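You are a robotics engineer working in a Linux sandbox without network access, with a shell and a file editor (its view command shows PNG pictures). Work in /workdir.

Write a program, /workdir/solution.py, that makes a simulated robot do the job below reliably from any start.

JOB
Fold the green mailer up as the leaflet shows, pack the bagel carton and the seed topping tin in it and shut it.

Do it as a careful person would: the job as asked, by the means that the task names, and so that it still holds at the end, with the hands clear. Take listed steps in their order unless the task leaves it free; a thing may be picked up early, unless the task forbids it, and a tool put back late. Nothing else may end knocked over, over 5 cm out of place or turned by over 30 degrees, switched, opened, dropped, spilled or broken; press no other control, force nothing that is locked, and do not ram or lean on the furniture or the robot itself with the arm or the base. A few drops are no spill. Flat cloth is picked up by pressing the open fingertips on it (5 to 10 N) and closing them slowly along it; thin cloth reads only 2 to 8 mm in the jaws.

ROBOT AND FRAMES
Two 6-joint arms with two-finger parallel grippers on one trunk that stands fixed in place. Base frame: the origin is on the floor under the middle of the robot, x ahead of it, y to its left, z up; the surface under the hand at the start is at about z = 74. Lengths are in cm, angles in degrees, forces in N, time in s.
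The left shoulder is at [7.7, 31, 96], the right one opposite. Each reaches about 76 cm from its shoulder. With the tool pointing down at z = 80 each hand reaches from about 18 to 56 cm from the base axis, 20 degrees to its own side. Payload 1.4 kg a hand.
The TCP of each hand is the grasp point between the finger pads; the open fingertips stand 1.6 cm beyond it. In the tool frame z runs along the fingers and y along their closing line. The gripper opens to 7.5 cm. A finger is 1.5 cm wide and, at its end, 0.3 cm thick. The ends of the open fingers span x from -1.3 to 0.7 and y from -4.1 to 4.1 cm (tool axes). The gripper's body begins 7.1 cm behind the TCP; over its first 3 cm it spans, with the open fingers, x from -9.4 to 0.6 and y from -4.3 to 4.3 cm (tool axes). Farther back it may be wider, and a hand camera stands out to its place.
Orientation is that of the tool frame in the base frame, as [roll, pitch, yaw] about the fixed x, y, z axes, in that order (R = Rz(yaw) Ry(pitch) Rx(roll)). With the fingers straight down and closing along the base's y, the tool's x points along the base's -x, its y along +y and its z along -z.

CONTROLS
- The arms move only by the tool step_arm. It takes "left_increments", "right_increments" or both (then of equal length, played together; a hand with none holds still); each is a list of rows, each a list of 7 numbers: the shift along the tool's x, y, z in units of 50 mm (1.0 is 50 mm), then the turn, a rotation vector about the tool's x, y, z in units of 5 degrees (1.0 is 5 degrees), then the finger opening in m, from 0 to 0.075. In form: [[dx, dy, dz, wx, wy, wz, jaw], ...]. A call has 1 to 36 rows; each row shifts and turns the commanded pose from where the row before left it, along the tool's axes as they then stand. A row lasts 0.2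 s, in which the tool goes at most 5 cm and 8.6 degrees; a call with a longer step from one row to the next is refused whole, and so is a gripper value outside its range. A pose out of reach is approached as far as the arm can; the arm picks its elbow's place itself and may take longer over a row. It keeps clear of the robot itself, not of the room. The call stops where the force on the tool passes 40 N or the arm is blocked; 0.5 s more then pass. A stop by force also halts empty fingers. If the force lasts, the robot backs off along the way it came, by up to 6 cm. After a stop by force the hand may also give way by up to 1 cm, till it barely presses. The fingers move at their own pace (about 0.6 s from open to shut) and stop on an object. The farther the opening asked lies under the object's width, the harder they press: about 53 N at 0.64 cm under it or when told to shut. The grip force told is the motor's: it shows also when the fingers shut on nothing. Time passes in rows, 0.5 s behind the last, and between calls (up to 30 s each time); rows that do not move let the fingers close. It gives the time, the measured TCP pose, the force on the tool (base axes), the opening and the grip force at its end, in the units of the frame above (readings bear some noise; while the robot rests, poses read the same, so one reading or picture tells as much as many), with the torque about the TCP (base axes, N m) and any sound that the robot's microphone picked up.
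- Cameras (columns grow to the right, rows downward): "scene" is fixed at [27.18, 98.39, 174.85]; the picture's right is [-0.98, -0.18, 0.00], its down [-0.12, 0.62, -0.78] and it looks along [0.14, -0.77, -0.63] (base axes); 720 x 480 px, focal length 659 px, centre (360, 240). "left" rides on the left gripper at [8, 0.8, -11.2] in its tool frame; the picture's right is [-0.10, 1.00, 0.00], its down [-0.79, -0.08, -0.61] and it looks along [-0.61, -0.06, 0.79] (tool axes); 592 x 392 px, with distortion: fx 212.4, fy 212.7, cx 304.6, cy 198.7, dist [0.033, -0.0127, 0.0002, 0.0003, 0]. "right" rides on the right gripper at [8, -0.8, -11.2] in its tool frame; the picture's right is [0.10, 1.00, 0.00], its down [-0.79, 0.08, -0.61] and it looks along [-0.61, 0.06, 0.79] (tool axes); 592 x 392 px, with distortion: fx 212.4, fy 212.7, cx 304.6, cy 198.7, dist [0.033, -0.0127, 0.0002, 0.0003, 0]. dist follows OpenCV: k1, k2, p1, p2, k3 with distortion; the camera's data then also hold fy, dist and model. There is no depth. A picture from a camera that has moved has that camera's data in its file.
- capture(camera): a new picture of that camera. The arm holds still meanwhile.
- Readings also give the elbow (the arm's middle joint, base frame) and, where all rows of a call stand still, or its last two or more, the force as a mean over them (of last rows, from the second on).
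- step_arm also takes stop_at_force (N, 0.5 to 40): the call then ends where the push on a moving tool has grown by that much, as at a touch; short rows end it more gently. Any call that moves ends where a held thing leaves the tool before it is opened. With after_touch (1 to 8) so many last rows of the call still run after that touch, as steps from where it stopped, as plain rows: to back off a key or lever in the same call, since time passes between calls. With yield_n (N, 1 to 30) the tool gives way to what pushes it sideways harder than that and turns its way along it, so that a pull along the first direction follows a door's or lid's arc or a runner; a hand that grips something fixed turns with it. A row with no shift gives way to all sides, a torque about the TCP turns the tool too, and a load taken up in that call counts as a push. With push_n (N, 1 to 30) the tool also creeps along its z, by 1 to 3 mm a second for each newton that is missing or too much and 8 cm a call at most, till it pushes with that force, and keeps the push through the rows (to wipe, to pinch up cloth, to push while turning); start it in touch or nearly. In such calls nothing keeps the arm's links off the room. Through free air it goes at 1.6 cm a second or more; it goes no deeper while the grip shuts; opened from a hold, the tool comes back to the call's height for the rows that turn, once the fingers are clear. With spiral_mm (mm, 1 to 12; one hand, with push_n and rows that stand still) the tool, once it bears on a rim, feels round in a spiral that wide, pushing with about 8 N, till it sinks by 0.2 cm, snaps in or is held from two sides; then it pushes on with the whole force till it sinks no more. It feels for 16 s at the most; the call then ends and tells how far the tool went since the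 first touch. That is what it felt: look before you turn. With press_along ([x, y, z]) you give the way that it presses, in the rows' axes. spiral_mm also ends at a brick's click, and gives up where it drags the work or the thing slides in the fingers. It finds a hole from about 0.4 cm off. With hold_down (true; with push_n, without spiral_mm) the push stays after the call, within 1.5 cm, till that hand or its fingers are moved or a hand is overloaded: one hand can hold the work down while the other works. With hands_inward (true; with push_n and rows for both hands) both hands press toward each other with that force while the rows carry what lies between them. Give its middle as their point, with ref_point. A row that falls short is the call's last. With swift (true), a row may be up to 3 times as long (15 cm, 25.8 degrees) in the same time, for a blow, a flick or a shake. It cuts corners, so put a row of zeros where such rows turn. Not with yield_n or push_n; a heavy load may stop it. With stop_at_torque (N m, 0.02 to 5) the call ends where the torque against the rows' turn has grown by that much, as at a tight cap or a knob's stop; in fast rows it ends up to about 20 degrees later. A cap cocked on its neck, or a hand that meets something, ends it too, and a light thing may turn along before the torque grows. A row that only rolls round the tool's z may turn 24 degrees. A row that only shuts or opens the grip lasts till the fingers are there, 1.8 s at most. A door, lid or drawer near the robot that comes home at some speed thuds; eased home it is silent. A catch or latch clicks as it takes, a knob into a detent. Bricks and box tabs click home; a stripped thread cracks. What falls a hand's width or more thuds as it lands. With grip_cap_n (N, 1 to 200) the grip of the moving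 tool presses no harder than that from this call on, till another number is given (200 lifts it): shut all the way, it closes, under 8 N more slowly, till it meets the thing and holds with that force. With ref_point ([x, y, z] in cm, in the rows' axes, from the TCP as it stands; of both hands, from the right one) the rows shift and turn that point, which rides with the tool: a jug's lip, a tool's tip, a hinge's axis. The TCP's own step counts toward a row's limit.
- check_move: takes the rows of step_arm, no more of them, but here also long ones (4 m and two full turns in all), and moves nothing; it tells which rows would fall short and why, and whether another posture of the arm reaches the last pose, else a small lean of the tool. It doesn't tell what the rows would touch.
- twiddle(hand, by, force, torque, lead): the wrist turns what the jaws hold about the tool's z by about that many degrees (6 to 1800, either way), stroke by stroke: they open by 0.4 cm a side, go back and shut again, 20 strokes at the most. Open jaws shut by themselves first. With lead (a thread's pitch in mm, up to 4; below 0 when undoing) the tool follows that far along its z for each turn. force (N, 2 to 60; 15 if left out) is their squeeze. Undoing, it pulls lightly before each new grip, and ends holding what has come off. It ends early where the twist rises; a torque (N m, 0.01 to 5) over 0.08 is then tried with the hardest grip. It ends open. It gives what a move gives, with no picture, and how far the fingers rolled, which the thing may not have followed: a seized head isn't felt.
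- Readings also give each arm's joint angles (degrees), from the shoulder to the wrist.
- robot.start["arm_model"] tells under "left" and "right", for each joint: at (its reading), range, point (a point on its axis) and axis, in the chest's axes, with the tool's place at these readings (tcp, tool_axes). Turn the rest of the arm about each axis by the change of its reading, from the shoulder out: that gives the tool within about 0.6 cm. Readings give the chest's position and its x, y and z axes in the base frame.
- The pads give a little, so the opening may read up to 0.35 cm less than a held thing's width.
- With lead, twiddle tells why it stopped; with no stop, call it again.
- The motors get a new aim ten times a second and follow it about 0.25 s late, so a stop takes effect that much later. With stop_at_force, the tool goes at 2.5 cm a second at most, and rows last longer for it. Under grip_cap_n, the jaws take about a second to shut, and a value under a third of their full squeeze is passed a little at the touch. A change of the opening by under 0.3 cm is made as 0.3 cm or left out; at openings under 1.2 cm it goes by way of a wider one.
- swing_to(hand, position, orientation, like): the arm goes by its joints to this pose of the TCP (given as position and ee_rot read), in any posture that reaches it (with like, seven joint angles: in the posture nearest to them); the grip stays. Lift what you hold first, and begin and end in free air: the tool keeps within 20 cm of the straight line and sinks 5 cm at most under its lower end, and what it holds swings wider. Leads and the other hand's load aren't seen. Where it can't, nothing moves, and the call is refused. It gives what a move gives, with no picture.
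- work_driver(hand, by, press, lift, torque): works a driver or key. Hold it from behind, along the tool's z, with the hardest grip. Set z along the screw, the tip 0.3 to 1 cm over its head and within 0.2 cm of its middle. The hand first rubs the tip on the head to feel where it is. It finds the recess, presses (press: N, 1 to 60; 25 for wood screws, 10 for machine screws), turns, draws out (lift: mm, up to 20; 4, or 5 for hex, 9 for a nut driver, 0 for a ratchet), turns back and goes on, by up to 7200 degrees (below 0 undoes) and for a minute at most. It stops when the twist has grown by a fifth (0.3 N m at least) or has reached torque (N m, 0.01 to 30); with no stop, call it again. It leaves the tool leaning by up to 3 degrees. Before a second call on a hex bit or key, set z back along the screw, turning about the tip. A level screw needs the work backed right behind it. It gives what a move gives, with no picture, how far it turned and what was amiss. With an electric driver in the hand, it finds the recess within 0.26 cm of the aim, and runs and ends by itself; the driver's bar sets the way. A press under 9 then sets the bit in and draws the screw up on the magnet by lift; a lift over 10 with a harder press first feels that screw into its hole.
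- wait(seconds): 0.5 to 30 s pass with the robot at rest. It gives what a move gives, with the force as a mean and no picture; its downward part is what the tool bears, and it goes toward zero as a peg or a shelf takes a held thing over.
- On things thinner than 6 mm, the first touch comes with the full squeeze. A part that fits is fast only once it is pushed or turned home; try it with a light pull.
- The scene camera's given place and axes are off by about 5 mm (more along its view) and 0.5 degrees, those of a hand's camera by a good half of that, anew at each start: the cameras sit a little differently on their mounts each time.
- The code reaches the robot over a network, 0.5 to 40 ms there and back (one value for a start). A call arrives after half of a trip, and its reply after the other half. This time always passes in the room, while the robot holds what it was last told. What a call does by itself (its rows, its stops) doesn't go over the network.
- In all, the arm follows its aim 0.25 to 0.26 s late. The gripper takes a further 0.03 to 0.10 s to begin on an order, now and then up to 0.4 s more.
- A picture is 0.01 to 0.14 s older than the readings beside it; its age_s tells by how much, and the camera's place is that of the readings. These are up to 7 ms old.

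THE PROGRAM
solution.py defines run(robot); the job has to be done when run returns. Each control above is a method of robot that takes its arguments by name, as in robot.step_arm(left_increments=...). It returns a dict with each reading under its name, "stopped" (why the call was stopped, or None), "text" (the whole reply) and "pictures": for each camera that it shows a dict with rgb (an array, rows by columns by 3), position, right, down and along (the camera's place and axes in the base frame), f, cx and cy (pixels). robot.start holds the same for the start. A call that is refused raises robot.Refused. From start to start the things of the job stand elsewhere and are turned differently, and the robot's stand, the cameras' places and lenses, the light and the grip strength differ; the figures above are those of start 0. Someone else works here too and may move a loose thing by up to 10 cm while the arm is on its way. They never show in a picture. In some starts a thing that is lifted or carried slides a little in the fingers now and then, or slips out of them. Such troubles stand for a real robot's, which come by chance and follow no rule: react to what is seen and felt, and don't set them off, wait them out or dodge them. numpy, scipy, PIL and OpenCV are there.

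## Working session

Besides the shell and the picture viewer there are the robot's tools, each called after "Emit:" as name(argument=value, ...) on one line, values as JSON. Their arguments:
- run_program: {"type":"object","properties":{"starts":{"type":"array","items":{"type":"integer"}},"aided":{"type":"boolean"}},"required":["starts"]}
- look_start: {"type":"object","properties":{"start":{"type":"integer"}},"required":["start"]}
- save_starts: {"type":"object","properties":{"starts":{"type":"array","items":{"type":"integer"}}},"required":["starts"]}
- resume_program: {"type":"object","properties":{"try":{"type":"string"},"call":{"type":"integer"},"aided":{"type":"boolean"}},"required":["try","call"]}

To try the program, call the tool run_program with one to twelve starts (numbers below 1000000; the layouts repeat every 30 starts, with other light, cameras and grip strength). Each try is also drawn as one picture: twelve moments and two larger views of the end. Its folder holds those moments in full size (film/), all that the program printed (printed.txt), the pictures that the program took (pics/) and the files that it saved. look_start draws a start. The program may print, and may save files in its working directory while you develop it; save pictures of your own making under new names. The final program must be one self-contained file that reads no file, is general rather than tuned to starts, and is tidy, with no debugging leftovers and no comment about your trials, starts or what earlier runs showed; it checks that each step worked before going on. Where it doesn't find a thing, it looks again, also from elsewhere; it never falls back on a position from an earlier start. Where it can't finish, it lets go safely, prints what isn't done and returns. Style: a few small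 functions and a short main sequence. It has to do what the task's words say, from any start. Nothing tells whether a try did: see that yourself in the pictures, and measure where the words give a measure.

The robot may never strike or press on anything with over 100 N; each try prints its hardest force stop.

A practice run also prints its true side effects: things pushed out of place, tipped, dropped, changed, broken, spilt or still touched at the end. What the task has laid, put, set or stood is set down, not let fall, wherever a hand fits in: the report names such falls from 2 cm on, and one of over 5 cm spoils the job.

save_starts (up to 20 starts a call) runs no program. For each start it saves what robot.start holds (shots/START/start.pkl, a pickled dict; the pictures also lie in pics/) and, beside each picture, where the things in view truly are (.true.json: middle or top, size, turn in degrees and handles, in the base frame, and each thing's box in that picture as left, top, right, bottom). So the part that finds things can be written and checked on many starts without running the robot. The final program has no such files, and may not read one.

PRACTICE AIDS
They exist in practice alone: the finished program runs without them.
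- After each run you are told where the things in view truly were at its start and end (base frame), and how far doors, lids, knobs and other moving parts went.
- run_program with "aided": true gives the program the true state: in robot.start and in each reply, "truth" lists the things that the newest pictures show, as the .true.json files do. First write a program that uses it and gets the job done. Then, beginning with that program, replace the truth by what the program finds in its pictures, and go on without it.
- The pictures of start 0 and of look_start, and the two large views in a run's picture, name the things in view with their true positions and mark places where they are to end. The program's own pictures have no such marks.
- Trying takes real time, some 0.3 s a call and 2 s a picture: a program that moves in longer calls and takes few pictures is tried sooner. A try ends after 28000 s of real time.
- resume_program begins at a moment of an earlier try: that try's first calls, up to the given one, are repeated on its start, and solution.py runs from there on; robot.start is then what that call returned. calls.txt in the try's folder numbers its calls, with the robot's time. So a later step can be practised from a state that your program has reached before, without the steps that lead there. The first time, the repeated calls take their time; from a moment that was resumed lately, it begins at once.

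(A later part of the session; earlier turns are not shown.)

```bash
cd /workdir; ls; ls src; cat mk.sh; wc -l src/*.py; cat src/a_head.py src/b_arm.py
```

```text
__pycache__
dry.py
film.py
kin.py
last.sh
lib0.py
mk.sh
offline.py
pics
runs
shots
solution.py
src
start0
t_body.py
t_cal.py
t_cal2.py
t_cal3.py
t_cal4.py
t_cal5.py
t_cal6.py
t_cal7.py
t_cal8.py
t_coll.py
t_d1.py
t_plan.py
tmp
tools.py
vis0.py
a_head.py
b_arm.py
c_flat.py
dev.py
e_moves.py
f_items.py
survey.py
x0.py
x1.py
x2.py
#!/bin/bash
cd /workdir/src; cat a_head.py b_arm.py c_flat.py dev.py "$@" > ../solution.py; python3 -m py_compile ../solution.py
   50 src/a_head.py
  209 src/b_arm.py
  191 src/c_flat.py
   66 src/dev.py
  313 src/e_moves.py
   47 src/f_items.py
   19 src/survey.py
    9 src/x0.py
    8 src/x1.py
   31 src/x2.py
  943 total
"""Folds a roll-end mailer from its flat blank, packs a carton and a tin in it and shuts it.

Lengths are in cm, angles in degrees.  Points on the mailer are (u, v, w): u to the right along
the front wall, v from the front wall to the back wall, w up, from the middle of its floor.
"""
import re

import cv2
import numpy as np
from scipy.ndimage import map_coordinates
from scipy.spatial.transform import Rotation

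TABLE = 74.0
X, Y, Z = np.eye(3)
RAD = np.pi / 180


class Trouble(Exception):
    """The job cannot go on."""


def unit(a):
    a = np.asarray(a, float)
    return a / (np.linalg.norm(a, axis=-1, keepdims=True) + 1e-12)


def turn(axis, degrees):
    x, y, z = unit(axis)
    k = np.array([[0, -z, y], [z, 0, -x], [-y, x, 0]])
    return np.eye(3) + np.sin(degrees * RAD) * k + (1 - np.cos(degrees * RAD)) * k @ k


def rotation(vector):
    return turn(vector, np.linalg.norm(vector))


def rotvec(matrix):
    return cv2.Rodrigues(matrix)[0].ravel() / RAD


def frame(z, x):
    """Tool axes with the fingers along z and the camera side as near to x as can be."""
    z = unit(z)
    x = unit(x - z * (z @ x))
    return np.c_[x, np.cross(z, x), z]


def wrap(degrees):
    return (degrees + 180) % 360 - 180


# ---------------------------------------------------------------- arms

JOINTS = [0, 1, 3, 4, 5, 6]
FRICTION = np.array([0.4, 0.72, 0.55, 0.62, 0.55, 0.5])    # lag of each moving joint, degrees
BACKLASH = np.array([0.16, 0.04, 0, 0.04, 0.07, 0.09])    # the unread part of that lag
STIFFNESS = np.array([80, 80, 80, 10, 10, 10]) * RAD      # N m per degree
SAG = np.array([0, 0.05, 0.07, 0.36, 0.35, 0])            # unread give, degrees per N m
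MASSES = np.array([1.2, 1.0, 0.45, 0.4, 0.7])
HOME = np.array([0, 28, 119, 31, 90, 0.0])                # posture in which the read position is right
USUAL_OFFSET = np.array([0, -0.6, -0.1, 0, 0, 0])
TIP = np.array([0.1, 0.0, 1.6])                           # end of the shut fingers, tool axes


class Arm:
    """Kinematics of one arm, with the errors of its readings as far as they are known."""

    def __init__(self, side, start):
        model, chest = start["arm_model"][side], np.array(start["chest position"])
        self.side, self.sign = side, 1 if side == "right" else -1
        self.at = np.array(model["at"])[JOINTS]
        self.low, self.high = np.array(model["range"])[JOINTS].T + [[2.0], [-2.0]]
        self.points = np.array(model["point"])[JOINTS] + chest
        self.axes = unit(np.array(model["axis"])[JOINTS])
        self.tcp = np.array(model["tcp"]) + chest
        self.tool = Rotation.from_matrix(np.array(model["tool_axes"]).T).as_matrix()
        self.lead = np.zeros(6)
        self.correct(np.zeros(6))
        self.read(start)
        self.aim, self.command = self.q.copy(), self.reading
        self.jaw = min(start[side + "_grip_width"], 7.5)

    def chain(self, q):
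        """Tool place and axes, and each joint's point and axis."""
        r, t, points, axes = np.eye(3), np.zeros(3), [], []
        for point, axis, angle in zip(self.points, self.axes, q - self.at):
            points.append(r @ point + t)
            axes.append(r @ axis)
            r = r @ turn(axis, angle)
            t = points[-1] - r @ point
        return r @ self.tcp + t, r @ self.tool, np.array(points), np.array(axes)

    def error(self, q):
        """True joint angles less the read ones."""
        p, r, points, axes = self.chain(q)
        centres = np.vstack([(points[1:4] + points[2:5]) / 2, points[5], p + r @ [-4, 0, -8]])
        moment = np.cumsum((centres * MASSES[:, None])[::-1], 0)[::-1]
        lever = moment - np.cumsum(MASSES[::-1])[::-1, None] * points[1:]
        torque = -0.0981 * (lever[:, 1] * axes[1:, 0] - lever[:, 0] * axes[1:, 1])
        return self.offset + SAG * np.r_[0, torque]

    def correct(self, offset):
        self.offset = USUAL_OFFSET + offset
        self.shift = self.chain(HOME)[0] - self.chain(HOME + self.error(HOME))[0]

    def jacobian(self, q, point):
        """Shift of a point on the tool and turn of the tool for a degree of each joint."""
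        _, _, points, axes = self.chain(q)
        return np.vstack([np.cross(axes, point - points).T * RAD, axes.T])

    def solve(self, p, r, q, bounded=True):
        """Joint angles near q that put the model's tool at a pose, and by how far they miss."""
        for _ in range(25):
            now, axes_now, points, axes = self.chain(q)
            miss = np.r_[p - now, 0.25 * rotvec(r @ axes_now.T)]
            if np.linalg.norm(miss) < 0.005:
                break
            j = np.vstack([np.cross(axes, now - points).T * RAD, 0.25 * axes.T])
            step = j.T @ np.linalg.solve(j @ j.T + 1e-4 * np.eye(6), miss)
            q = q + step * min(1, 25 / np.abs(step).max())
            if bounded:
                q = np.clip(q, self.low, self.high)
        return q, np.linalg.norm(miss)

    def joints_for(self, tip, r, near):
        """Readings at which the fingertips truly are at a pose."""
        q, miss = self.solve(tip - r @ TIP - self.shift, r, near + self.offset)
        return np.clip(q - self.error(q - self.offset), self.low, self.high), miss

    def reaches(self, tip, r):
        """Whether a pose is in reach with room to spare in every joint."""
        q, miss = self.joints_for(tip, r, np.r_[self.aim[0], 30, 90, 40, 90, 0])
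        return miss < 0.1 and min((q - self.low).min(), (self.high - q).min()) > 4

    def pose(self, q=None):
        """True place of the fingertips and true tool axes."""
        q = self.q if q is None else q
        p, r, _, _ = self.chain(q + self.error(q))
        return p + r @ TIP + self.shift, r

    def read(self, reply):
        r = Rotation.from_euler("xyz", reply[self.side + "_ee_rot"], degrees=True).as_matrix()
        self.reading = np.array(reply[self.side + "_position"]), r
        rough = np.array(reply[self.side + "_joint angles"])[JOINTS]
        self.q = self.solve(*self.reading, rough, bounded=False)[0] - BACKLASH * np.sign(self.lead)
        self.force = np.array(reply[self.side + "_force"])
        self.width = reply[self.side + "_grip_width"]

    def facing(self, tip, pitch, roll=0):
        """Tool axes leaning out from the shoulder by pitch, the camera on the shoulder's side."""
        out = unit((tip - self.points[0]) * [1, 1, 0])
        return frame(out * np.sin(pitch * RAD) - Z * np.cos(pitch * RAD), -out - Z * 1e-3) @ turn(Z, roll)


class Hands:
    """Moves both arms along fingertip paths, making up for their friction and their errors."""

    def __init__(self, robot):
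        self.robot = robot
        self.left, self.right = Arm("left", robot.start), Arm("right", robot.start)
        self.arms = self.left, self.right
        self.heard = ""

    def line(self, arm, waypoints, speed=4.0, spin=7.0):
        """Joint rows through waypoints (tip, axes[, jaw[, force]]), in straight lines."""
        q, jaw0, rows = arm.aim, arm.jaw, []
        p0, r0 = arm.pose(q)
        for p, r, *rest in waypoints:
            jaw = jaw0 if not rest or rest[0] is None else rest[0]
            force = rest[1] if len(rest) > 1 else None
            swing = rotvec(r @ r0.T)
            n = max(1, int(np.ceil(max(np.linalg.norm(p - p0) / speed, np.linalg.norm(swing) / spin, abs(jaw - jaw0) / 2) - 0.01)))
            for k in np.arange(1, n + 1) / n:
                q, miss = arm.joints_for(p0 + k * (p - p0), rotation(k * swing) @ r0, q)
                if miss > 0.3:
                    note(f"MISS {arm.side} {miss:.1f} at {p0 + k * (p - p0)} q {q}")
                rows.append((q, jaw0 + k * (jaw - jaw0), force))
            p0, r0, jaw0 = p, r, jaw
        return rows

    def swing(self, arm, tip, r, jaw=None):
        """Joint rows straight through joint space to a pose."""
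        goal, miss = arm.joints_for(tip, r, np.r_[arm.aim[0], 30, 90, 40, 90, 0])
        if miss > 0.3:
            note(f"MISS swing {arm.side} {miss:.1f} at {tip} q {goal}")
        n = int(np.abs(goal - arm.aim).max() / 5) + 1
        return [(arm.aim + (goal - arm.aim) * k / n, arm.jaw if jaw is None else jaw, None) for k in range(1, n + 1)]

    def play(self, plans, **options):
        """Runs joint rows {arm: [(q, jaw, force)]}; the shorter plan waits at its end."""
        poses = {}
        for arm, rows in plans.items():
            poses[arm], at = [], arm.q.copy()
            for q, jaw, force in rows:
                moving = np.abs(q - at) > 0.08
                arm.lead = np.where(moving, np.sign(q - at) * FRICTION, arm.lead)
                at = np.where(moving, q, at)
                goal = q + arm.lead
                if force is not None:
                    goal = goal + np.asarray(force) @ arm.jacobian(q, arm.pose(q)[0])[:3] / RAD / 100 / STIFFNESS
                poses[arm].append((*arm.chain(np.clip(goal, arm.low - 1, arm.high + 1))[:2], jaw))
                arm.aim, arm.jaw = q, jaw
        self.send(poses, **options)

    def send(self, poses, **options):
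        """Commands the read poses {arm: [(place, axes, jaw)]}, going on where something slips from the jaws."""
        done, count = 0, max(map(len, poses.values()))
        while done < count:
            rows, ends = {arm: [] for arm in poses}, []
            for i in range(done, count):
                goals = {arm: path[min(i, len(path) - 1)] for arm, path in poses.items()}
                n = 1 + int(max(max(np.linalg.norm(p - arm.command[0]) / 4.8,
                                    np.linalg.norm(rotvec(arm.command[1].T @ r)) / 8.3) for arm, (p, r, _) in goals.items()))
                if len(ends) + n > 36:
                    break
                ends += [i] * (n - 1) + [i + 1]
                for arm, (p, r, jaw) in goals.items():
                    p0, r0 = arm.command
                    spin = rotvec(r0.T @ r) / n
                    for k in range(n):
                        shift = (r0 @ rotation(k * spin)).T @ (p - p0) / n
                        rows[arm].append([*map(float, shift / 5), *map(float, spin / 5), float(jaw) / 100])
                    arm.command = p, r
            reply = self.robot.step_arm(**{arm.side + "_increments": r for arm, r in rows.items()}, **options)
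            for arm in self.arms:
                arm.read(reply)
            self.heard += reply["text"]
            done = ends[-1]
            trace(self, reply, list(poses))
            if reply["stopped"] or "out of reach" in reply["text"]:
                slip = re.search(r"row (\d+).*left the tool", reply["stopped"] or "")
                for arm in poses:
                    arm.command = arm.reading
                    arm.aim = arm.aim if slip else arm.q.copy()
                if not slip:
                    raise Trouble("an arm was stopped")
                done = ends[int(slip[1]) - 1]

    def go(self, arm, *waypoints, **pace):
        self.play({arm: self.line(arm, waypoints, **pace)})

    def grip(self, arm, jaw, cap=200):
        """Opens or shuts the fingers where they are and gives the opening that they came to."""
        arm.jaw, before = jaw, np.inf
        while abs(arm.width - before) > 0.1:
            before = arm.width
            self.send({arm: [(*arm.command, jaw)]}, grip_cap_n=cap)
            if abs(arm.width - jaw) < 0.3:
                break
        return arm.width

    def settle(self, *arms, within=0.15):
        """Repeats the last aim until the fingertips are there."""
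        for _ in range(3):
            off = [a for a in arms if np.linalg.norm(a.pose()[0] - a.pose(a.aim)[0]) > within]
            if not off:
                break
            self.play({a: [(a.aim, a.jaw, None)] for a in off})
```

```bash
cd /workdir; cat src/c_flat.py src/survey.py src/dev.py src/x0.py src/x1.py
```

```text
# ---------------------------------------------------------------- the blank

CARD = 0.3
HALF = [(0, -10.9), (0.75, -11.2), (1.05, -11.95), (9.0, -11.95), (9.0, -11.7), (11.8, -11.55), (14.25, -10.25),
        (14.25, -6.4), (13.9, -5.9), (15.63, -5.75), (15.63, -5.4), (22.45, -5.1), (22.45, 5.1), (15.63, 5.4),
        (15.63, 5.75), (13.9, 5.9), (14.25, 6.4), (14.25, 10.25), (11.8, 11.55), (9.0, 11.75), (8.4, 12.2),
        (9.5, 12.55), (10.7, 13.2), (11.8, 14.2), (12.8, 15.5), (13.65, 17.0), (13.65, 20.25), (8.22, 22.25),
        (8.22, 22.93), (7.8, 22.93), (7.8, 26.6), (7.65, 27.37), (7.21, 28.01), (6.57, 28.45), (5.8, 28.6)]
OUTLINE = np.array(HALF + [(-u, v) for u, v in HALF[:0:-1]])


def along_edges(polygon, step=0.5):
    """Points on a counter-clockwise polygon's longer sides, and the outward normals there."""
    points, normals = [], []
    for a, b in zip(polygon, np.roll(polygon, -1, 0)):
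        length = np.linalg.norm(b - a)
        if length > 0.9:
            n, d = max(1, int((length - 0.5) / step)), (b - a) / length
            for k in range(n):
                points.append([*(a + d * (0.25 + (k + 0.5) / n * (length - 0.5))), 0])
                normals.append([d[1], -d[0], 0])
    return np.array(points), np.array(normals)


RIM, RIM_NORMALS = along_edges(OUTLINE)


class View:
    """A picture with its camera; the camera's pose follows the calibration."""

    def __init__(self, name, picture, arm):
        self.name, self.picture, self.arm = name, picture, arm
        self.given = np.array(picture["position"]), np.array([picture[k] for k in ("right", "down", "along")]).T
        self.place, self.axes = self.given
        smooth = cv2.GaussianBlur(picture["rgb"].astype(np.float32), (0, 0), 0.7)
        self.rgb, self.red = smooth, smooth[..., 0].copy()
        self.green = (smooth @ np.float32([-0.6, 1, -0.4])) / (smooth.sum(-1) + 30)
        if arm:
            p, r = arm.reading
            self.q, self.given = arm.q.copy(), (r.T @ (self.place - p) - TIP, r.T @ self.axes)

    def correct(self, errors):
        """Places the camera by the shift and turn of its mount; gives how all the errors move it."""
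        place, axes = self.given[0] + errors[-6:-3], rotation(errors[-3:]) @ self.given[1]
        if not self.arm:
            self.place, self.axes = place, axes
            return np.eye(6)
        arm = self.arm
        tip, r = arm.pose(self.q)
        self.place, self.axes = tip + r @ place, r @ axes
        joints = arm.jacobian(self.q + arm.offset, self.place - arm.shift)
        joints[:3] -= arm.jacobian(HOME, arm.chain(HOME)[0])[:3]
        return np.hstack([joints, np.kron(np.eye(2), r)])

    def project(self, points):
        d, c = (points - self.place) @ self.axes, self.picture
        xy = d[..., :2] / np.maximum(d[..., 2:], 1e-3)
        if "dist" in c:
            r2 = np.minimum((xy ** 2).sum(-1, keepdims=True), 3.2)
            xy = xy * (1 + c["dist"][0] * r2 + c["dist"][1] * r2 ** 2)
        return xy * [c["f"], c.get("fy", c["f"])] + [c["cx"] - 0.5, c["cy"] - 0.5]

    def sample(self, image, pixels):
        return map_coordinates(image, [pixels[..., 1], pixels[..., 0]], order=1, cval=np.nan)

    def find_edges(self, pixels, normals, reach):
        """How far along each normal green card gives way to something lighter, NaN where nowhere."""
        s = np.arange(-reach - 4, reach + 4.01, 0.5)
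        line = pixels[:, None] + s[:, None] * normals[:, None]
        green, red = self.sample(self.green, line), self.sample(self.red, line)
        rise = red[:, 10:-6] - red[:, 6:-10]
        fits = (green[:, :-16] > 0.055) & (green[:, 16:] < 0.04) & (red[:, 16:] > 1.5 * red[:, :-16])
        score = np.nan_to_num(np.where(fits, rise / (red[:, 16:] + 1), 0)) * (1 - 0.3 * np.abs(s[8:-8]) / reach)
        i, best = np.arange(len(pixels)), score.argmax(1)
        j = best.clip(1, score.shape[1] - 2)
        a, b, c = rise[i, j - 1], rise[i, j], rise[i, j + 1]
        found = s[8:-8][j] + 0.5 * np.clip(0.5 * (a - c) / np.minimum(a - 2 * b + c, -1e-6), -1, 1)
        return np.where((score[i, best] > 0.12) & (j == best), found, np.nan)


def place_of(pose):
    """Origin and axes of the mailer's frame for (x, y, yaw)."""
    return np.array([pose[0], pose[1], TABLE]), turn(Z, pose[2])


def spot_blank(views):
    """Rough (x, y, yaw) of the flat blank: its outline matched to a plan view of the table."""
    xs, ys = np.arange(-15, 110, 1.0), np.arange(-80, 80, 1.0)
    grid = np.stack([*np.meshgrid(xs, ys), np.full((len(ys), len(xs)), TABLE)], -1)
    vote = 0
    for view in views:
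        pixels = view.project(grid)
        green, red = view.sample(view.green, pixels), view.sample(view.red, pixels)
        vote = vote + (green > 0.055) * 1.0 - ((green < 0.03) & (red > 80)) * 1.0
    best = (-np.inf,)
    for yaw in range(-180, 180, 4):
        shape = np.zeros((71, 71), np.float32)
        corners = (OUTLINE @ turn(Z, yaw)[:2, :2].T + 35) * 16
        cv2.fillPoly(shape, [corners.round().astype(np.int32)], 1.0, shift=4)
        shape = 2 * shape - cv2.dilate(shape, np.ones((5, 5)))
        match = cv2.matchTemplate(np.clip(vote, -1, 1).astype(np.float32), shape, cv2.TM_CCORR)
        row, column = np.unravel_index(match.argmax(), match.shape)
        best = max(best, (match.max(), xs[column + 35], ys[row + 35], yaw))
    return np.array(best[1:]), best[0]


def rim_equations(view, pose, reach):
    """Edge misses of the flat blank in a view, and how the camera's shift and turn change them."""
    origin, axes = place_of(pose)
    points, normals = origin + RIM @ axes.T, RIM_NORMALS @ axes.T
    points[:, 2] += CARD * (((view.place - points) * normals).sum(1) < 0)
    pixels = view.project(points)
    slope = np.stack([view.project(points + 0.01 * e) - pixels for e in np.eye(3)], 1) / 0.01
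    tangent = np.einsum("ni,nij->nj", np.cross(Z, normals), slope)
    across = unit(tangent[:, ::-1] * [1, -1])
    across *= np.sign(np.einsum("ni,nij,nj->n", normals, slope, across))[:, None]
    miss = view.find_edges(pixels, across, reach)
    seen = np.isfinite(miss)
    pull = np.einsum("nij,nj->ni", slope, across)[seen]
    return miss[seen], -np.hstack([pull, np.cross(points[seen] - view.place, pull) * RAD])


class Eyes:
    """Takes pictures and keeps the errors of the arms and cameras, measured on the flat blank."""

    SLOTS = {"left": slice(0, 12), "right": slice(12, 24), "scene": slice(24, 30)}
    SPREAD = np.array([0.5, 0.5, 0.5, 3, 2, 3, 0.3, 0.3, 0.3, 0.35, 0.35, 0.35] * 2 + [0.6] * 3 + [0.5] * 3)
    PLAY = {"scene": np.array([0.03] * 3 + [0.02] * 3), "hand": np.array([0.06] * 3 + [0.13] * 3)}

    def __init__(self, hands):
        self.hands, self.errors, self.records = hands, np.zeros(30), []

    def take(self, name):
        picture = self.hands.robot.capture(camera=name)["pictures"][name]
        view = View(name, picture, getattr(self.hands, name, None))
        view.correct(self.errors[self.SLOTS[name]])
        keep(view)
        return view

    def lock_on(self, view, pose, spread):
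        """Moves the view's camera until the blank's outline fits; gives the fit's weight, or None."""
        total, prior = np.zeros(6), np.diag(1 / np.repeat(spread, 3) ** 2)
        for reach in (30, 20, 12, 8, 4, 3, 3):
            miss, slope = rim_equations(view, pose, reach)
            if len(miss) < 40:
                return None
            step, scale = np.zeros(6), reach / 5
            for _ in range(4):
                weight = 1 / (scale ** 2 + (miss - slope @ step) ** 2)
                normal = slope.T @ (slope * weight[:, None])
                step = np.linalg.solve(normal + prior, slope.T @ (weight * miss) - prior @ total)
            total += step
            view.place, view.axes = view.place + step[:3], rotation(step[3:]) @ view.axes
        return normal / 3 if np.median(np.abs(miss - slope @ step)) < 0.5 else None

    def calibrate(self, views, pose):
        """Fits the errors and the flat blank's pose to these views and to all earlier ones."""
        group = []
        for view in views:
            weight = self.lock_on(view, pose, (1.5, 3.0))
            if weight is not None:
                origin, axes = place_of(pose)
                noise = np.linalg.inv(weight + 1e-6 * np.eye(6)) + np.diag(self.PLAY["hand" if view.arm else "scene"] ** 2)
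                group.append((view, axes.T @ (view.place - origin), axes.T @ view.axes, np.linalg.inv(noise)))
        if not group:
            return None
        self.records.append((np.array(pose, float), group))
        for _ in range(4):
            size = 30 + 3 * len(self.records)
            normal = np.diag(np.r_[1 / self.SPREAD ** 2, np.full(size - 30, 1e-3)])
            right = np.r_[-self.errors / self.SPREAD ** 2, np.zeros(size - 30)]
            for i, (at, records) in enumerate(self.records):
                origin, axes = place_of(at)
                for view, place, tilt, weight in records:
                    slope = np.zeros((6, size))
                    slope[:, self.SLOTS[view.name]] = view.correct(self.errors[self.SLOTS[view.name]])
                    slope[:, 30 + 3 * i:33 + 3 * i] = -np.c_[np.eye(6)[:, :2], np.r_[np.cross(Z, axes @ place) * RAD, Z]]
                    miss = np.r_[origin + axes @ place - view.place, rotvec(axes @ tilt @ view.axes.T)]
                    weight = weight / (1 + miss @ weight @ miss / 40)
                    normal += slope.T @ weight @ slope
                    right += slope.T @ weight @ miss
            step = np.linalg.solve(normal, right)
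            self.errors += step[:30]
            for i, (at, _) in enumerate(self.records):
                at += step[30 + 3 * i:33 + 3 * i]
            for arm in self.hands.arms:
                arm.correct(self.errors[self.SLOTS[arm.side]][:6])
        note(f"calibrated on {len(group)}/{len(views)}", self.records[-1][0], self.errors)
        return self.records[-1][0].copy()

def survey(hands, eyes):
    hands.play({a: hands.swing(a, np.array([22, -a.sign * 42, 92.]), a.facing(np.array([22, -a.sign * 42, 92.]), 10), 0) for a in hands.arms})
    views = [eyes.take('scene')]
    pose, score = spot_blank(views); note('spot', pose, score)
    c = place_of(pose)[0]
    for dx, dy, up, pitch, roll in [(-8, 22, 14, 25, 0), (4, 24, 10, 10, 60), (0, 16, 12, 35, -50), (-10, 16, 8, 15, 10)]:
        plans = {}
        for a in hands.arms:
            p = c + [dx, -a.sign * dy, up]
            plans[a] = hands.swing(a, p, a.facing(p, pitch, roll * a.sign))
        hands.play(plans)
        views += [eyes.take(a.side) for a in hands.arms]
    return eyes.calibrate(views, pose)
def run(robot):
    digest(robot.start)
    try: main(robot)
    except Trouble as e: note('TROUBLE', e)
    finally: finish()
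def lean(d, deg, x): return frame(unit(d) * np.sin(deg * RAD) - Z * np.cos(deg * RAD), x)


import pickle, time, os, io, copy
np.set_printoptions(precision=2, suppress=True, linewidth=250)
LOG = open('log.txt', 'w')
DEV = dict(n=0, truth={}, origin=None, views=[], dyn=[], states={}, bench=None, slow=False, fresh=set(), last='')
def note(*a): print(*a, file=LOG, flush=True)
def digest(reply):
    if 'truth' not in reply: return ''
    o = []
    for t in reply['truth']:
        DEV['truth'][t['name']] = t
        if t['name'] == 'green mailer':
            o.insert(0, 'M(%.1f %.1f %.0f%s)' % (*t['centre'][:2], t['yaw'], ' tilt%d' % t['tilt'] if t['tilt'] else ''))
        elif abs(t.get('now', 0)) > 1.4: o.append(''.join(w[0] for w in t['name'].split()[2:]) + '=%.0f' % t['now'])
    o = o[:1] + sorted(o[1:]); s = ' '.join(x for x in o if x not in DEV['fresh']); DEV['fresh'] = set(o)
    return s
def local(p):
    pose = DEV['origin'] if DEV['bench'] is None else DEV['bench'].pose
    if pose is None: return p
    o, r = place_of(pose); return (p - o) @ r
def fmt(a, d=1): return '(' + ' '.join('%.*f' % (d, x) for x in a) + ')'
def snapshot():
    b = DEV['bench']
    if b is not None and b.eyes is not None and hasattr(b.eyes, 'errors'):
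        DEV['states'][DEV['n']] = copy.deepcopy(dict(arms=[a.__dict__ for a in b.hands.arms], errors=b.eyes.errors,
                                                     bench={k: v for k, v in b.__dict__.items() if k not in ('hands', 'eyes')}))
def trace(hands, reply, arms):
    DEV['n'] += 1
    s = ''
    for a in arms:
        p = a.pose()[0]; e = local(p) - local(a.pose(a.aim)[0])
        s += f" {a.side[0].upper()}{fmt(local(p))} e{fmt(e)} F{fmt(local(a.force) - local(0 * X), 0)} j{a.width:.1f}"
    extra = [l for l in reply['text'].split('\n') if not l.startswith(('time_s', 'left_', 'right_', 'chest', 'left joints', 'right joints', 'stops so far', 'stopped')) or any(k in l.lower() for k in ('click', 'sound', 'hear', 'thud', 'snap'))]
    note(DEV['n'], s, digest(reply), reply['stopped'] or '', extra or '')
    snapshot()
def keep(view):
    DEV['n'] += 1
    DEV['views'].append(dict(n=DEV['n'], name=view.name, picture=view.picture, place=view.place, axes=view.axes, truth=dict(DEV['truth'])))
    snapshot()
def true_pose():
    m = DEV['truth']['green mailer']; return np.array([*m['centre'][:2], m['yaw']])
def restore(robot, run, n):
    """bench as it was after call n of a run"""
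    if isinstance(n, str):
        data = pickle.load(open(f'/workdir/runs/{run}/{n}.pkl', 'rb')); data['bench'] = dict(pose=data['rest'][0]); n = data['n']
    else: data = pickle.load(open(f'/workdir/runs/{run}/dev.pkl', 'rb'))['states'][n]
    hands = Hands.__new__(Hands); hands.robot = robot; hands.heard = ''; arms = []
    for d in data['arms']:
        a = Arm.__new__(Arm); a.__dict__.update(d); arms.append(a)
    hands.left, hands.right = hands.arms = tuple(arms)
    eyes = Eyes(hands); eyes.errors = data['errors']; DEV['n'] = n; note(digest(robot.start))
    b = DEV['bench'] = Bench(hands, eyes, data['bench']['pose']); b.__dict__.update(data['bench']); snapshot()
    return b
def finish():
    pickle.dump(dict(views=DEV['views'], states=DEV['states']), open('dev.pkl', 'wb'))
def ang(n): return DEV['truth'].get('green mailer ' + n, {}).get('now')
def fin(arm, finger):
    p, r = arm.pose(); return local(p + finger * arm.width / 2 * r[:, 1] * arm.sign)
def slow(b, on=True):
    def go(arm, *points, **style):
        for p in points:
            Bench.go(b, arm, p, **style); style.update(*p[3:])
    if on: DEV['go'] = go
    else: DEV.pop('go', None)
def sync(b): b.pose = true_pose()
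def main(robot): steps(restore(robot, *FROM))
def dry(b): return hasattr(b.hands, 'log')
def look(b, *arms):
    if dry(b): return
    for a in arms: b.eyes.take(a.side)
    if not arms: b.eyes.take('scene')
    sync(b)
Bench.look = look
Bench.angle = lambda b, name, default=0: default if dry(b) else ang(name)
FROM = '066_start1', 263
def steps(b):
    hands = b.hands; L, R = hands.arms
    if dry(b): hold_tray(b, L)
    b.look(R)
    if not dry(b): slow(b)
    shut_lid(b, R)
    b.look(R)
```

```bash
cd /workdir; cat src/e_moves.py
```

```text
# ---------------------------------------------------------------- moves in the mailer's frame

FRONT, BACK, SIDE, EAR, WALL = -5.65, 5.66, 9.32, 9.0, 6.3


def polar(radius, degrees):
    return radius * np.cos(degrees * RAD), radius * np.sin(degrees * RAD)


def raised(v, degrees):
    """The turn of the front or back wall about its crease."""
    return np.array([0, v, CARD / 2]), turn(X, np.sign(v) * degrees)


class Bench:
    """Fingertip moves in the mailer's frame, with u toward the moving arm's own side."""

    def __init__(self, hands, eyes, pose):
        self.hands, self.eyes, self.pose = hands, eyes, np.array(pose, float)

    def way(self, arm, at, lean=0, pitch=0, roll=0, jaw=0, finger=0, force=None, fold=None, over=0):
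        """A waypoint.  The fingers point to the middle by lean and to the back by pitch; roll turns
        the camera from the front to the arm's side; finger 1 or -1 puts that one fingertip there;
        fold (a point and a turn) carries all this along with a panel."""
        origin, axes = place_of(self.pose)
        axes = axes * [arm.sign, 1, 1]
        r = turn(X, over) @ turn(Y, lean) @ turn(X, pitch) @ turn(Z, roll) @ frame(-Z, -Y)
        tip = np.array(at, float) - finger * jaw / 2 * r[:, 1]
        if fold:
            tip, r = fold[0] + fold[1] @ (tip - fold[0]), fold[1] @ r
        return origin + axes @ tip, axes @ r * [1, arm.sign, 1], jaw, None if force is None else axes @ force

    def rows(self, arm, points, speed=4.0, **style):
        """Joint rows through points, each (u, v, w) or (u, v, w, {changes of style from here on})."""
        ways = []
        for point in points:
            style.update(*point[3:])
            ways.append(self.way(arm, point[:3], **style))
        return self.hands.line(arm, ways, speed)

    def go(self, arm, *points, grip=None, **style):
        if len(points) > 1 and 'go' in DEV: return DEV['go'](arm, *points, grip=grip, **style)  # dev
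        self.hands.play({arm: self.rows(arm, points, **style)}, **({"grip_cap_n": grip} if grip else {}))

    def press(self, arm, u, v, force=20, jaw=7, **style):
        """Holds the card down with both fingertips."""
        self.go(arm, (u, v, 3), (u, v, 1), (u, v, 0.1), *[(u, v, CARD, dict(force=-k * force * Z)) for k in (0.3, 0.6, 1)],
                jaw=jaw, **style)

    def rise(self, arm, by=6):
        p, r = arm.pose()
        self.hands.go(arm, (p, r), (p + Z, r), (p + by * Z, r))


class Flap:
    """A panel that lies flat: a point on its hinge, the way it points (X or -Y) and its length."""

    def __init__(self, u, v, out, length, gap=0.8, **style):
        self.hinge, self.out, self.length, self.gap = np.array([u, v, 0.0]), out, length, gap
        self.tilt, self.style = ("lean", dict(finger=-1)) if out[0] else ("pitch", dict(finger=1, roll=90))
        self.style.update(style)

    def at(self, angle, beyond=0, up=0, push=0, down=0, lift=0, tilt=None, **style):
        ray, onward = (self.out * np.cos(a * RAD) + Z * np.sin(a * RAD) for a in (angle, angle + 90))
        changes = dict(force=lift * onward - push * ray - down * Z, **style, **({} if tilt is None else {self.tilt: tilt}))
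        return (*(self.hinge + (self.length + beyond) * ray + up * Z), changes)


def peel(bench, arm, flap):
    """Lifts a flat panel by friction on its edge, far enough for it to stay ajar."""
    at = flap.at
    bench.go(arm, at(0, 1.2, 3, tilt=10), at(0, 1.0, 1), at(0, 0.9, 0.4), at(0, 0.8), at(0, 0.7, down=2), at(0, 0.3, push=1, down=2),
             at(0, push=2, down=2), at(0, push=4, down=2), at(0, push=4, down=1), jaw=7, **flap.style)
    bench.go(arm, at(2, push=4, tilt=10), at(7, push=4), at(15, push=4, tilt=6), at(25, push=4, tilt=0), at(35, push=3, tilt=-5),
             at(42, push=3, tilt=-8), at(42, 1.0), at(30, 2.0, tilt=5), jaw=7, **flap.style)


def slip_under(flap, tilt, **style):
    at = flap.at
    low = flap.gap / 2
    return (at(15, 2, tilt=tilt, **style), at(0, 1.3, low + 0.6), at(0, 0.8, low), at(0, 0.2, low), at(1, -0.2, low),
            at(8, -0.6, low / 2), at(20, -1.0))


def crease(bench, arm, flap, tilt, to=171):
    """Gets under a panel that is ajar and presses it right over, so that it springs back to upright."""
    at = flap.at
    bench.go(arm, *slip_under(flap, tilt), *[at(angle, -1.4) for angle in (35, 55, 75, 95, 115, 135, 155)],
             at(to - 6, -1.4, 0.2), at(to, -1.4, 0.2), at(to, -1.4, 0.1), **flap.style)
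    bench.go(arm, at(150, -1.4, tilt=tilt), at(120, -1.2), at(90, -0.8), at(70, 0), at(70, 3), **flap.style)


def lift_by_ear(bench, arm, ear):
    """Takes hold of the front wall's ear, which is ajar, and lifts the wall until it stays ajar too."""
    at, style = ear.at, dict(ear.style, pitch=5)
    bench.go(arm, *slip_under(ear, 32, jaw=3), at(35, -1.8), at(58, -2.4), at(58, -2.6, jaw=1.5), at(58, -2.6, jaw=0),
             at(58, -2.6), at(58, -2.6), grip=15, **style)
    bench.go(arm, *[at(58, -2.6, tilt=32, fold=raised(FRONT, angle)) for angle in (10, 20, 30, 40, 46, 46)], **style)
    bench.go(arm, at(58, -2.6, tilt=32, fold=raised(FRONT, 30)), at(50, -2.6, fold=raised(FRONT, 20)), at(45, -2.6, jaw=3, finger=0),
             at(45, -2.6), at(45, 2.5), grip=200, **style)


def crease_front_ear(bench, arm):
    """Sweeps the ear of the standing front wall round and pinches it flat against the wall."""
    def at(angle, radius=3.3, w=2.8, **style):
        u, v = polar(radius, angle)
        return EAR + u, FRONT + v, w, style
    style = dict(lean=35, pitch=-5, roll=90, jaw=7, finger=-1)
    bench.go(arm, at(-75, 4, 9, jaw=0), at(-75, 4), at(-60), at(-40), at(-20, jaw=2), at(0, jaw=4), at(20, jaw=7),
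             *[at(angle) for angle in range(40, 141, 20)], **style)
    bench.go(arm, at(150, jaw=5), at(160, jaw=3), at(170, jaw=1.5), at(174, jaw=0.8), at(174), at(174), **style)
    bench.go(arm, at(160, jaw=3), at(130, jaw=6), at(90), at(60), at(60, w=9), **style)


def start_front_wall(bench, by=62):
    """Holds the front wall down and lifts the rest by the standing back ear, which leaves the wall ajar."""
    left, right = bench.hands.arms
    bench.press(left, 5, -8.6, 16, jaw=3, lean=20, roll=90)
    grasp = EAR, 8.2, 2.2
    bench.go(right, (EAR, 8, 9), grasp, pitch=8, jaw=4.5)
    bench.hands.grip(right, 0, 12)
    lifts = [(*grasp, dict(fold=raised(FRONT, -a), pitch=8 - a / 2, force=f * Z))
             for a, f in ((5, 1), (15, 2), (35, 2), (by, 2), (by, 2), (28, 0), (15, 0), (4, 0), (0, 0))]
    bench.go(right, *lifts[:6])
    bench.go(left, (5, -8.6, 0.5), (5, -10, 2), (5, -13, 6), jaw=3, lean=20, roll=90)
    bench.go(right, *lifts[6:])
    bench.hands.grip(right, 4)
    bench.rise(right)


def crease_front_wall(bench):
    """Pushes the front wall, which is ajar, up and right over, so that it springs back to upright."""
    left, right = bench.hands.arms
    bench.go(right, (17, 2, 10), lean=10, pitch=10, roll=20)
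    bench.press(left, 2, 6.4, 22, lean=30, roll=90)
    front = Flap(3.5, FRONT, -Y, 6.05, lean=8, pitch=27)
    at = front.at
    bench.go(right, (14, -10, 9, dict(pitch=10)), at(30, 3, tilt=27), at(15, 1.5), at(6, 0.4), at(18, 0, -1.3),
             *[at(angle, 0, -1.3, lift=lift, push=0.5) for angle, lift in ((25, 1), (35, 2), (45, 3), (60, 3), (75, 3))],
             *[at(angle, -1.2, lift=3, lean=angle / 9) for angle in (90, 110, 130, 150)],
             at(163, -1.2, 0.2), at(170, -1.2, 0.2), at(172, -1.2, 0.1), at(172, -1.2, 0.1), **front.style)
    for _ in range(3):
        bench.go(right, at(150, -1.2, lean=17), at(120, -1.2), at(90, -0.8), at(70, 0), **front.style)
        if bench.angle('front wall', 99) > 83:
            break
        bench.go(right, *[at(angle, -1.2, lift=3, lean=angle / 9) for angle in (90, 110, 130, 150)],
                 at(163, -1.2, 0.2), *[at(170, -1.2, 0.2)] * 8, **front.style)
    bench.go(right, at(70, 3), **front.style)


def hold_front_wall(bench, arm):
    """Pinches the standing front wall and presses it down on the table."""
    grasp = 5, FRONT - 0.4, 3.8
    bench.go(arm, (5, FRONT - 0.4, 10), grasp, (*grasp, dict(jaw=0)), grasp, grasp, (*grasp, dict(force=-6 * Z)), (*grasp, dict(force=-12 * Z)),
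             lean=30, pitch=6, roll=90, jaw=4, grip=200)


def aside(bench, arm, by=5, **style):
    """Lifts the hand clear and takes it out to its own side."""
    bench.rise(arm, by)
    bench.go(arm, (20, -2, 14), **dict(dict(lean=15, pitch=15, roll=60, jaw=4), **style))


def let_go(bench, arm, jaw=4):
    bench.hands.go(arm, arm.pose())
    bench.hands.grip(arm, jaw)


def back_ear(bench, arm, other):
    bench.go(other, (5, 2, 9), lean=30, roll=90, jaw=7)
    bench.press(other, 5, 2, 18, lean=30, roll=90)
    ear = Flap(EAR, 8.7, X, 4.95, pitch=10)
    bench.go(arm, (17, 8, 10), lean=10, pitch=10, jaw=7, finger=-1)
    bench.look(arm)
    for _ in range(4):
        peel(bench, arm, ear)
        if bench.angle(arm.side + ' back ear', 99) > 8:
            break
    crease(bench, arm, ear, 32)
    aside(bench, arm, 2)
    aside(bench, other, 8)


def on_back_ear(angle, along, out, pitch, down=0, **style):
    """The fingertips on the back wall's standing ear, with the wall at that angle."""
    return EAR, BACK + along, CARD / 2 + out, dict(fold=raised(BACK, angle), pitch=pitch, force=-down * Z, **style)


def raise_back_wall(bench):
    """Turns the back wall up by its ears: halfway with the right hand, the rest with the left."""
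    hands = bench.hands
    left, right = hands.arms
    bench.go(right, (EAR + 2, 7, 11, dict(pitch=6)), on_back_ear(0, 3, 8, 5), on_back_ear(0, 3, 2.8, 5), jaw=4)
    hands.grip(right, 0)
    bench.go(right, *[on_back_ear(angle, 3, 2.8, 5, 2) for angle in (8, 20, 32, 43, 43)])
    bench.go(left, (EAR + 2, 4, 12, dict(pitch=6)), on_back_ear(42, 7.3, 7.8, -38), on_back_ear(42, 3.3, 2.8, -38), jaw=4)
    hands.grip(left, 0)
    let_go(bench, right)
    bench.go(right, (EAR, 2, 9), (18, -3, 12, dict(pitch=30)), pitch=45, jaw=4)
    bench.go(left, *[on_back_ear(angle, 3.3, 2.8, -38, 4) for angle in (55, 68, 80, 89, 89)])


def roll_side(bench, arm, other, hold, pitch):
    """Raises a side wall and rolls its inner half over the ears.  The other hand pinches the mailer at hold."""
    side = Flap(SIDE, 0, X, 12.9, lean=45, pitch=25, finger=1)
    at = side.at

    def tip_up(degrees):
        style = dict(fold=(SIDE * X, turn(Y, degrees)), force=-4 * Z * (degrees == 0))
        bench.go(other, (*hold, style), hold, pitch=pitch)

    def over(angle, lean, jaw=7.4):
        u, w = polar(4.6, angle)
        force = np.array([-w, 0, u]) / 2
        return 8.85 + u, 0, 6.6 + w, dict(lean=lean, pitch=36, jaw=jaw, force=force)
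    bench.go(arm, at(0, 3, 6), at(0, 2.5, 1), **side.style)
    tip_up(7)
    bench.go(arm, at(0, 1, 0.7), at(0, -0.6, 0.7), at(6, -0.5, 0.3), **side.style)
    tip_up(0)
    bench.go(arm, *[at(angle, -0.4, -1.3 * np.cos(angle * RAD), lift=1) for angle in (20, 32, 45)],
             at(58, -1.3, lift=1, pitch=32, lean=38), at(72, -1.5, lift=1, lean=30, jaw=3), at(86, -1.7, lift=1, lean=24, jaw=7.4),
             at(98, -1.7, lift=1, lean=20), speed=1.5, **side.style)
    bench.go(arm, over(120, 18), over(140, 14), over(160, 10), over(180, 8), over(200, 8, 7), over(222, 5, 5), over(242, 2, 3.4),
             over(255, 0, 2.4), over(266, 0, 1.6), speed=0.9, **side.style)


def lock_side(bench, arm):
    """Squeezes the rolled wall until its tabs are over their slots and strokes it down until they click."""
    hands = bench.hands
    hands.heard = ""
    hands.grip(arm, 0)
    for cap in (8, 6, 10, 5):
        bench.go(arm, (EAR, 0, 2.4), pitch=36)
        hands.grip(arm, 2)
        bench.go(arm, (EAR, 0, 2.4), jaw=2, pitch=36)
        hands.grip(arm, 0, cap)
        bench.go(arm, *[(EAR, 0, w, dict(force=-f * Z)) for w, f in ((2.4, 8), (2.3, 14), (2.1, 17), (1.9, 19), (1.9, 19))], pitch=36)
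        if "click" in hands.heard:
            break
    else:
        raise Trouble(f"the {arm.side} wall's tabs have not clicked")
    let_go(bench, arm, 2.6)
    bench.go(arm, (EAR, -2, 5), (EAR, -3, 9), jaw=2.6, pitch=36)
    bench.go(arm, (8.8, -1, 9), (8.8, -1, 7.3), *[(8.8, -1, 6.6, dict(force=-f * Z)) for f in (5, 12, 20, 20, 0)], (8.8, -1, 9), pitch=15, roll=90)


def hold_side(bench, arm):
    bench.go(arm, (EAR, -3, 9), (EAR, -2, 5), (EAR, 0, 2.6), jaw=3, pitch=36)
    bench.hands.grip(arm, 0)


WING, LID = 8.22, 10.97
BESIDE = dict(lean=60, pitch=0, roll=90)


def hold_lid(bench, arm):
    """Pinches the standing lid from the side, over its flat wing."""
    bench.go(arm, (18, 0, 16), (18, BACK, 15), (10, BACK + 0.2, 14), (5, BACK + 0.2, 13), jaw=5, **BESIDE)
    bench.hands.grip(arm, 0)


def crease_wing(bench, arm):
    """Sweeps a wing of the standing lid round and pinches it flat against the lid."""
    def at(angle, radius=3.8, **style):
        u, v = polar(radius, angle)
        return WING + u, BACK - v, 13, style
    style = dict(BESIDE, jaw=7, finger=1)
    bench.go(arm, (18, 0, 16, dict(jaw=2)), (18, BACK + 2.5, 14), at(-35, 4.5), at(-15), at(0, jaw=4), at(20, jaw=7), speed=2.5, **style)
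    bench.go(arm, *[at(angle) for angle in range(40, 141, 20)], at(150, jaw=5), at(160, jaw=3), at(170, jaw=1.5), at(174, jaw=1.2),
             speed=1, **style)
    bench.hands.grip(arm, 0)


def leave_lid(bench, arm):
    bench.hands.grip(arm, 2.5)
    bench.go(arm, (4.6, BACK - 1.5, 13, dict(jaw=5)), (6, BACK - 2.5, 13, dict(jaw=7.4)), (9, BACK - 2.5, 13), (14, BACK - 2.5, 14), speed=1.5, **BESIDE)


def on_lid(lid, tuck, along, out=0.0, u=2, **style):
    """A point on the tuck flap, or before its hinge on the lid, with the hinges at these angles."""
    w, v = np.sum([polar(LID + min(along, 0), lid), polar(max(along, 0), lid + tuck), polar(out, lid + tuck - 90)], 0)
    return u, BACK - v, CARD / 2 + WALL + w, style


def hold_tray(bench, arm):
    """Presses on the top of a side wall, clear of the lid's way."""
    bench.go(arm, (16, -3, 11), (8.75, -0.5, 9), (8.75, -0.5, 7.2), *[(8.75, -0.5, 6.7, dict(force=-f * Z)) for f in (4, 10, 18, 18)], lean=38, pitch=8)


def crease_tuck(bench, arm):
    """Pinches the tuck flap and turns it forward, bending the lid back to give the wrist room."""
    def at(lid, tuck, along=3.8, **style):
        return on_lid(lid, tuck, along, over=max(lid + tuck, 3), **style)
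    style = dict(lean=25, roll=90)
    bench.go(arm, (16, 0, 24), (4, BACK - 0.5, 25), at(0, 0), over=10, jaw=4, speed=3, **style)
    bench.hands.grip(arm, 0)
    bench.go(arm, at(-10, 25), at(-25, 55), at(-42, 85), *[at(-58, 113)] * 6, at(-40, 85), at(-24, 62), speed=1.5, **style)
    bench.hands.grip(arm, 3)
    bench.go(arm, at(-24, 62, 8), jaw=3, **style)


def shut_lid(bench, arm):
    """Straddles the corner of lid and tuck flap, leads the flap into the tray and presses the lid down."""
    def at(lid, tuck, over, push):
        w, v = np.add(polar(push, lid + tuck + 90), polar(np.clip(lid / 20, 0, 2.5), lid + 90))
        return on_lid(lid, tuck, 3.9, 0.15, over=over, force=np.array([0, -v, w]))
    style = dict(lean=12, roll=90, jaw=4.4, finger=1)
    bench.go(arm, on_lid(-22, 60, 7, 2, over=25), on_lid(-22, 60, 4.5, 1.5), at(-18, 62, 22, 0), at(-8, 70, 20, 1), at(0, 82, 18, 2), at(8, 95, 16, 3),
             at(18, 106, 18, 4), at(30, 112, 22, 4.5), at(42, 114, 28, 4.5), at(52, 114, 34, 4.5), at(59, 114, 36, 4.5), at(66, 112, 32, 4.5), at(72, 108, 26, 4), speed=1, **style)
    style.update(finger=-1, jaw=7.4, over=5)
    bench.go(arm, *[on_lid(lid, 0, -3, 0.15, force=-2 * Z) for lid in (72, 77, 83, 90)], on_lid(90, 0, -3, force=-6 * Z), speed=1, **style)
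    bench.go(arm, on_lid(90, 0, -3, 1), on_lid(90, 0, -3, 8), speed=1, **style)
```

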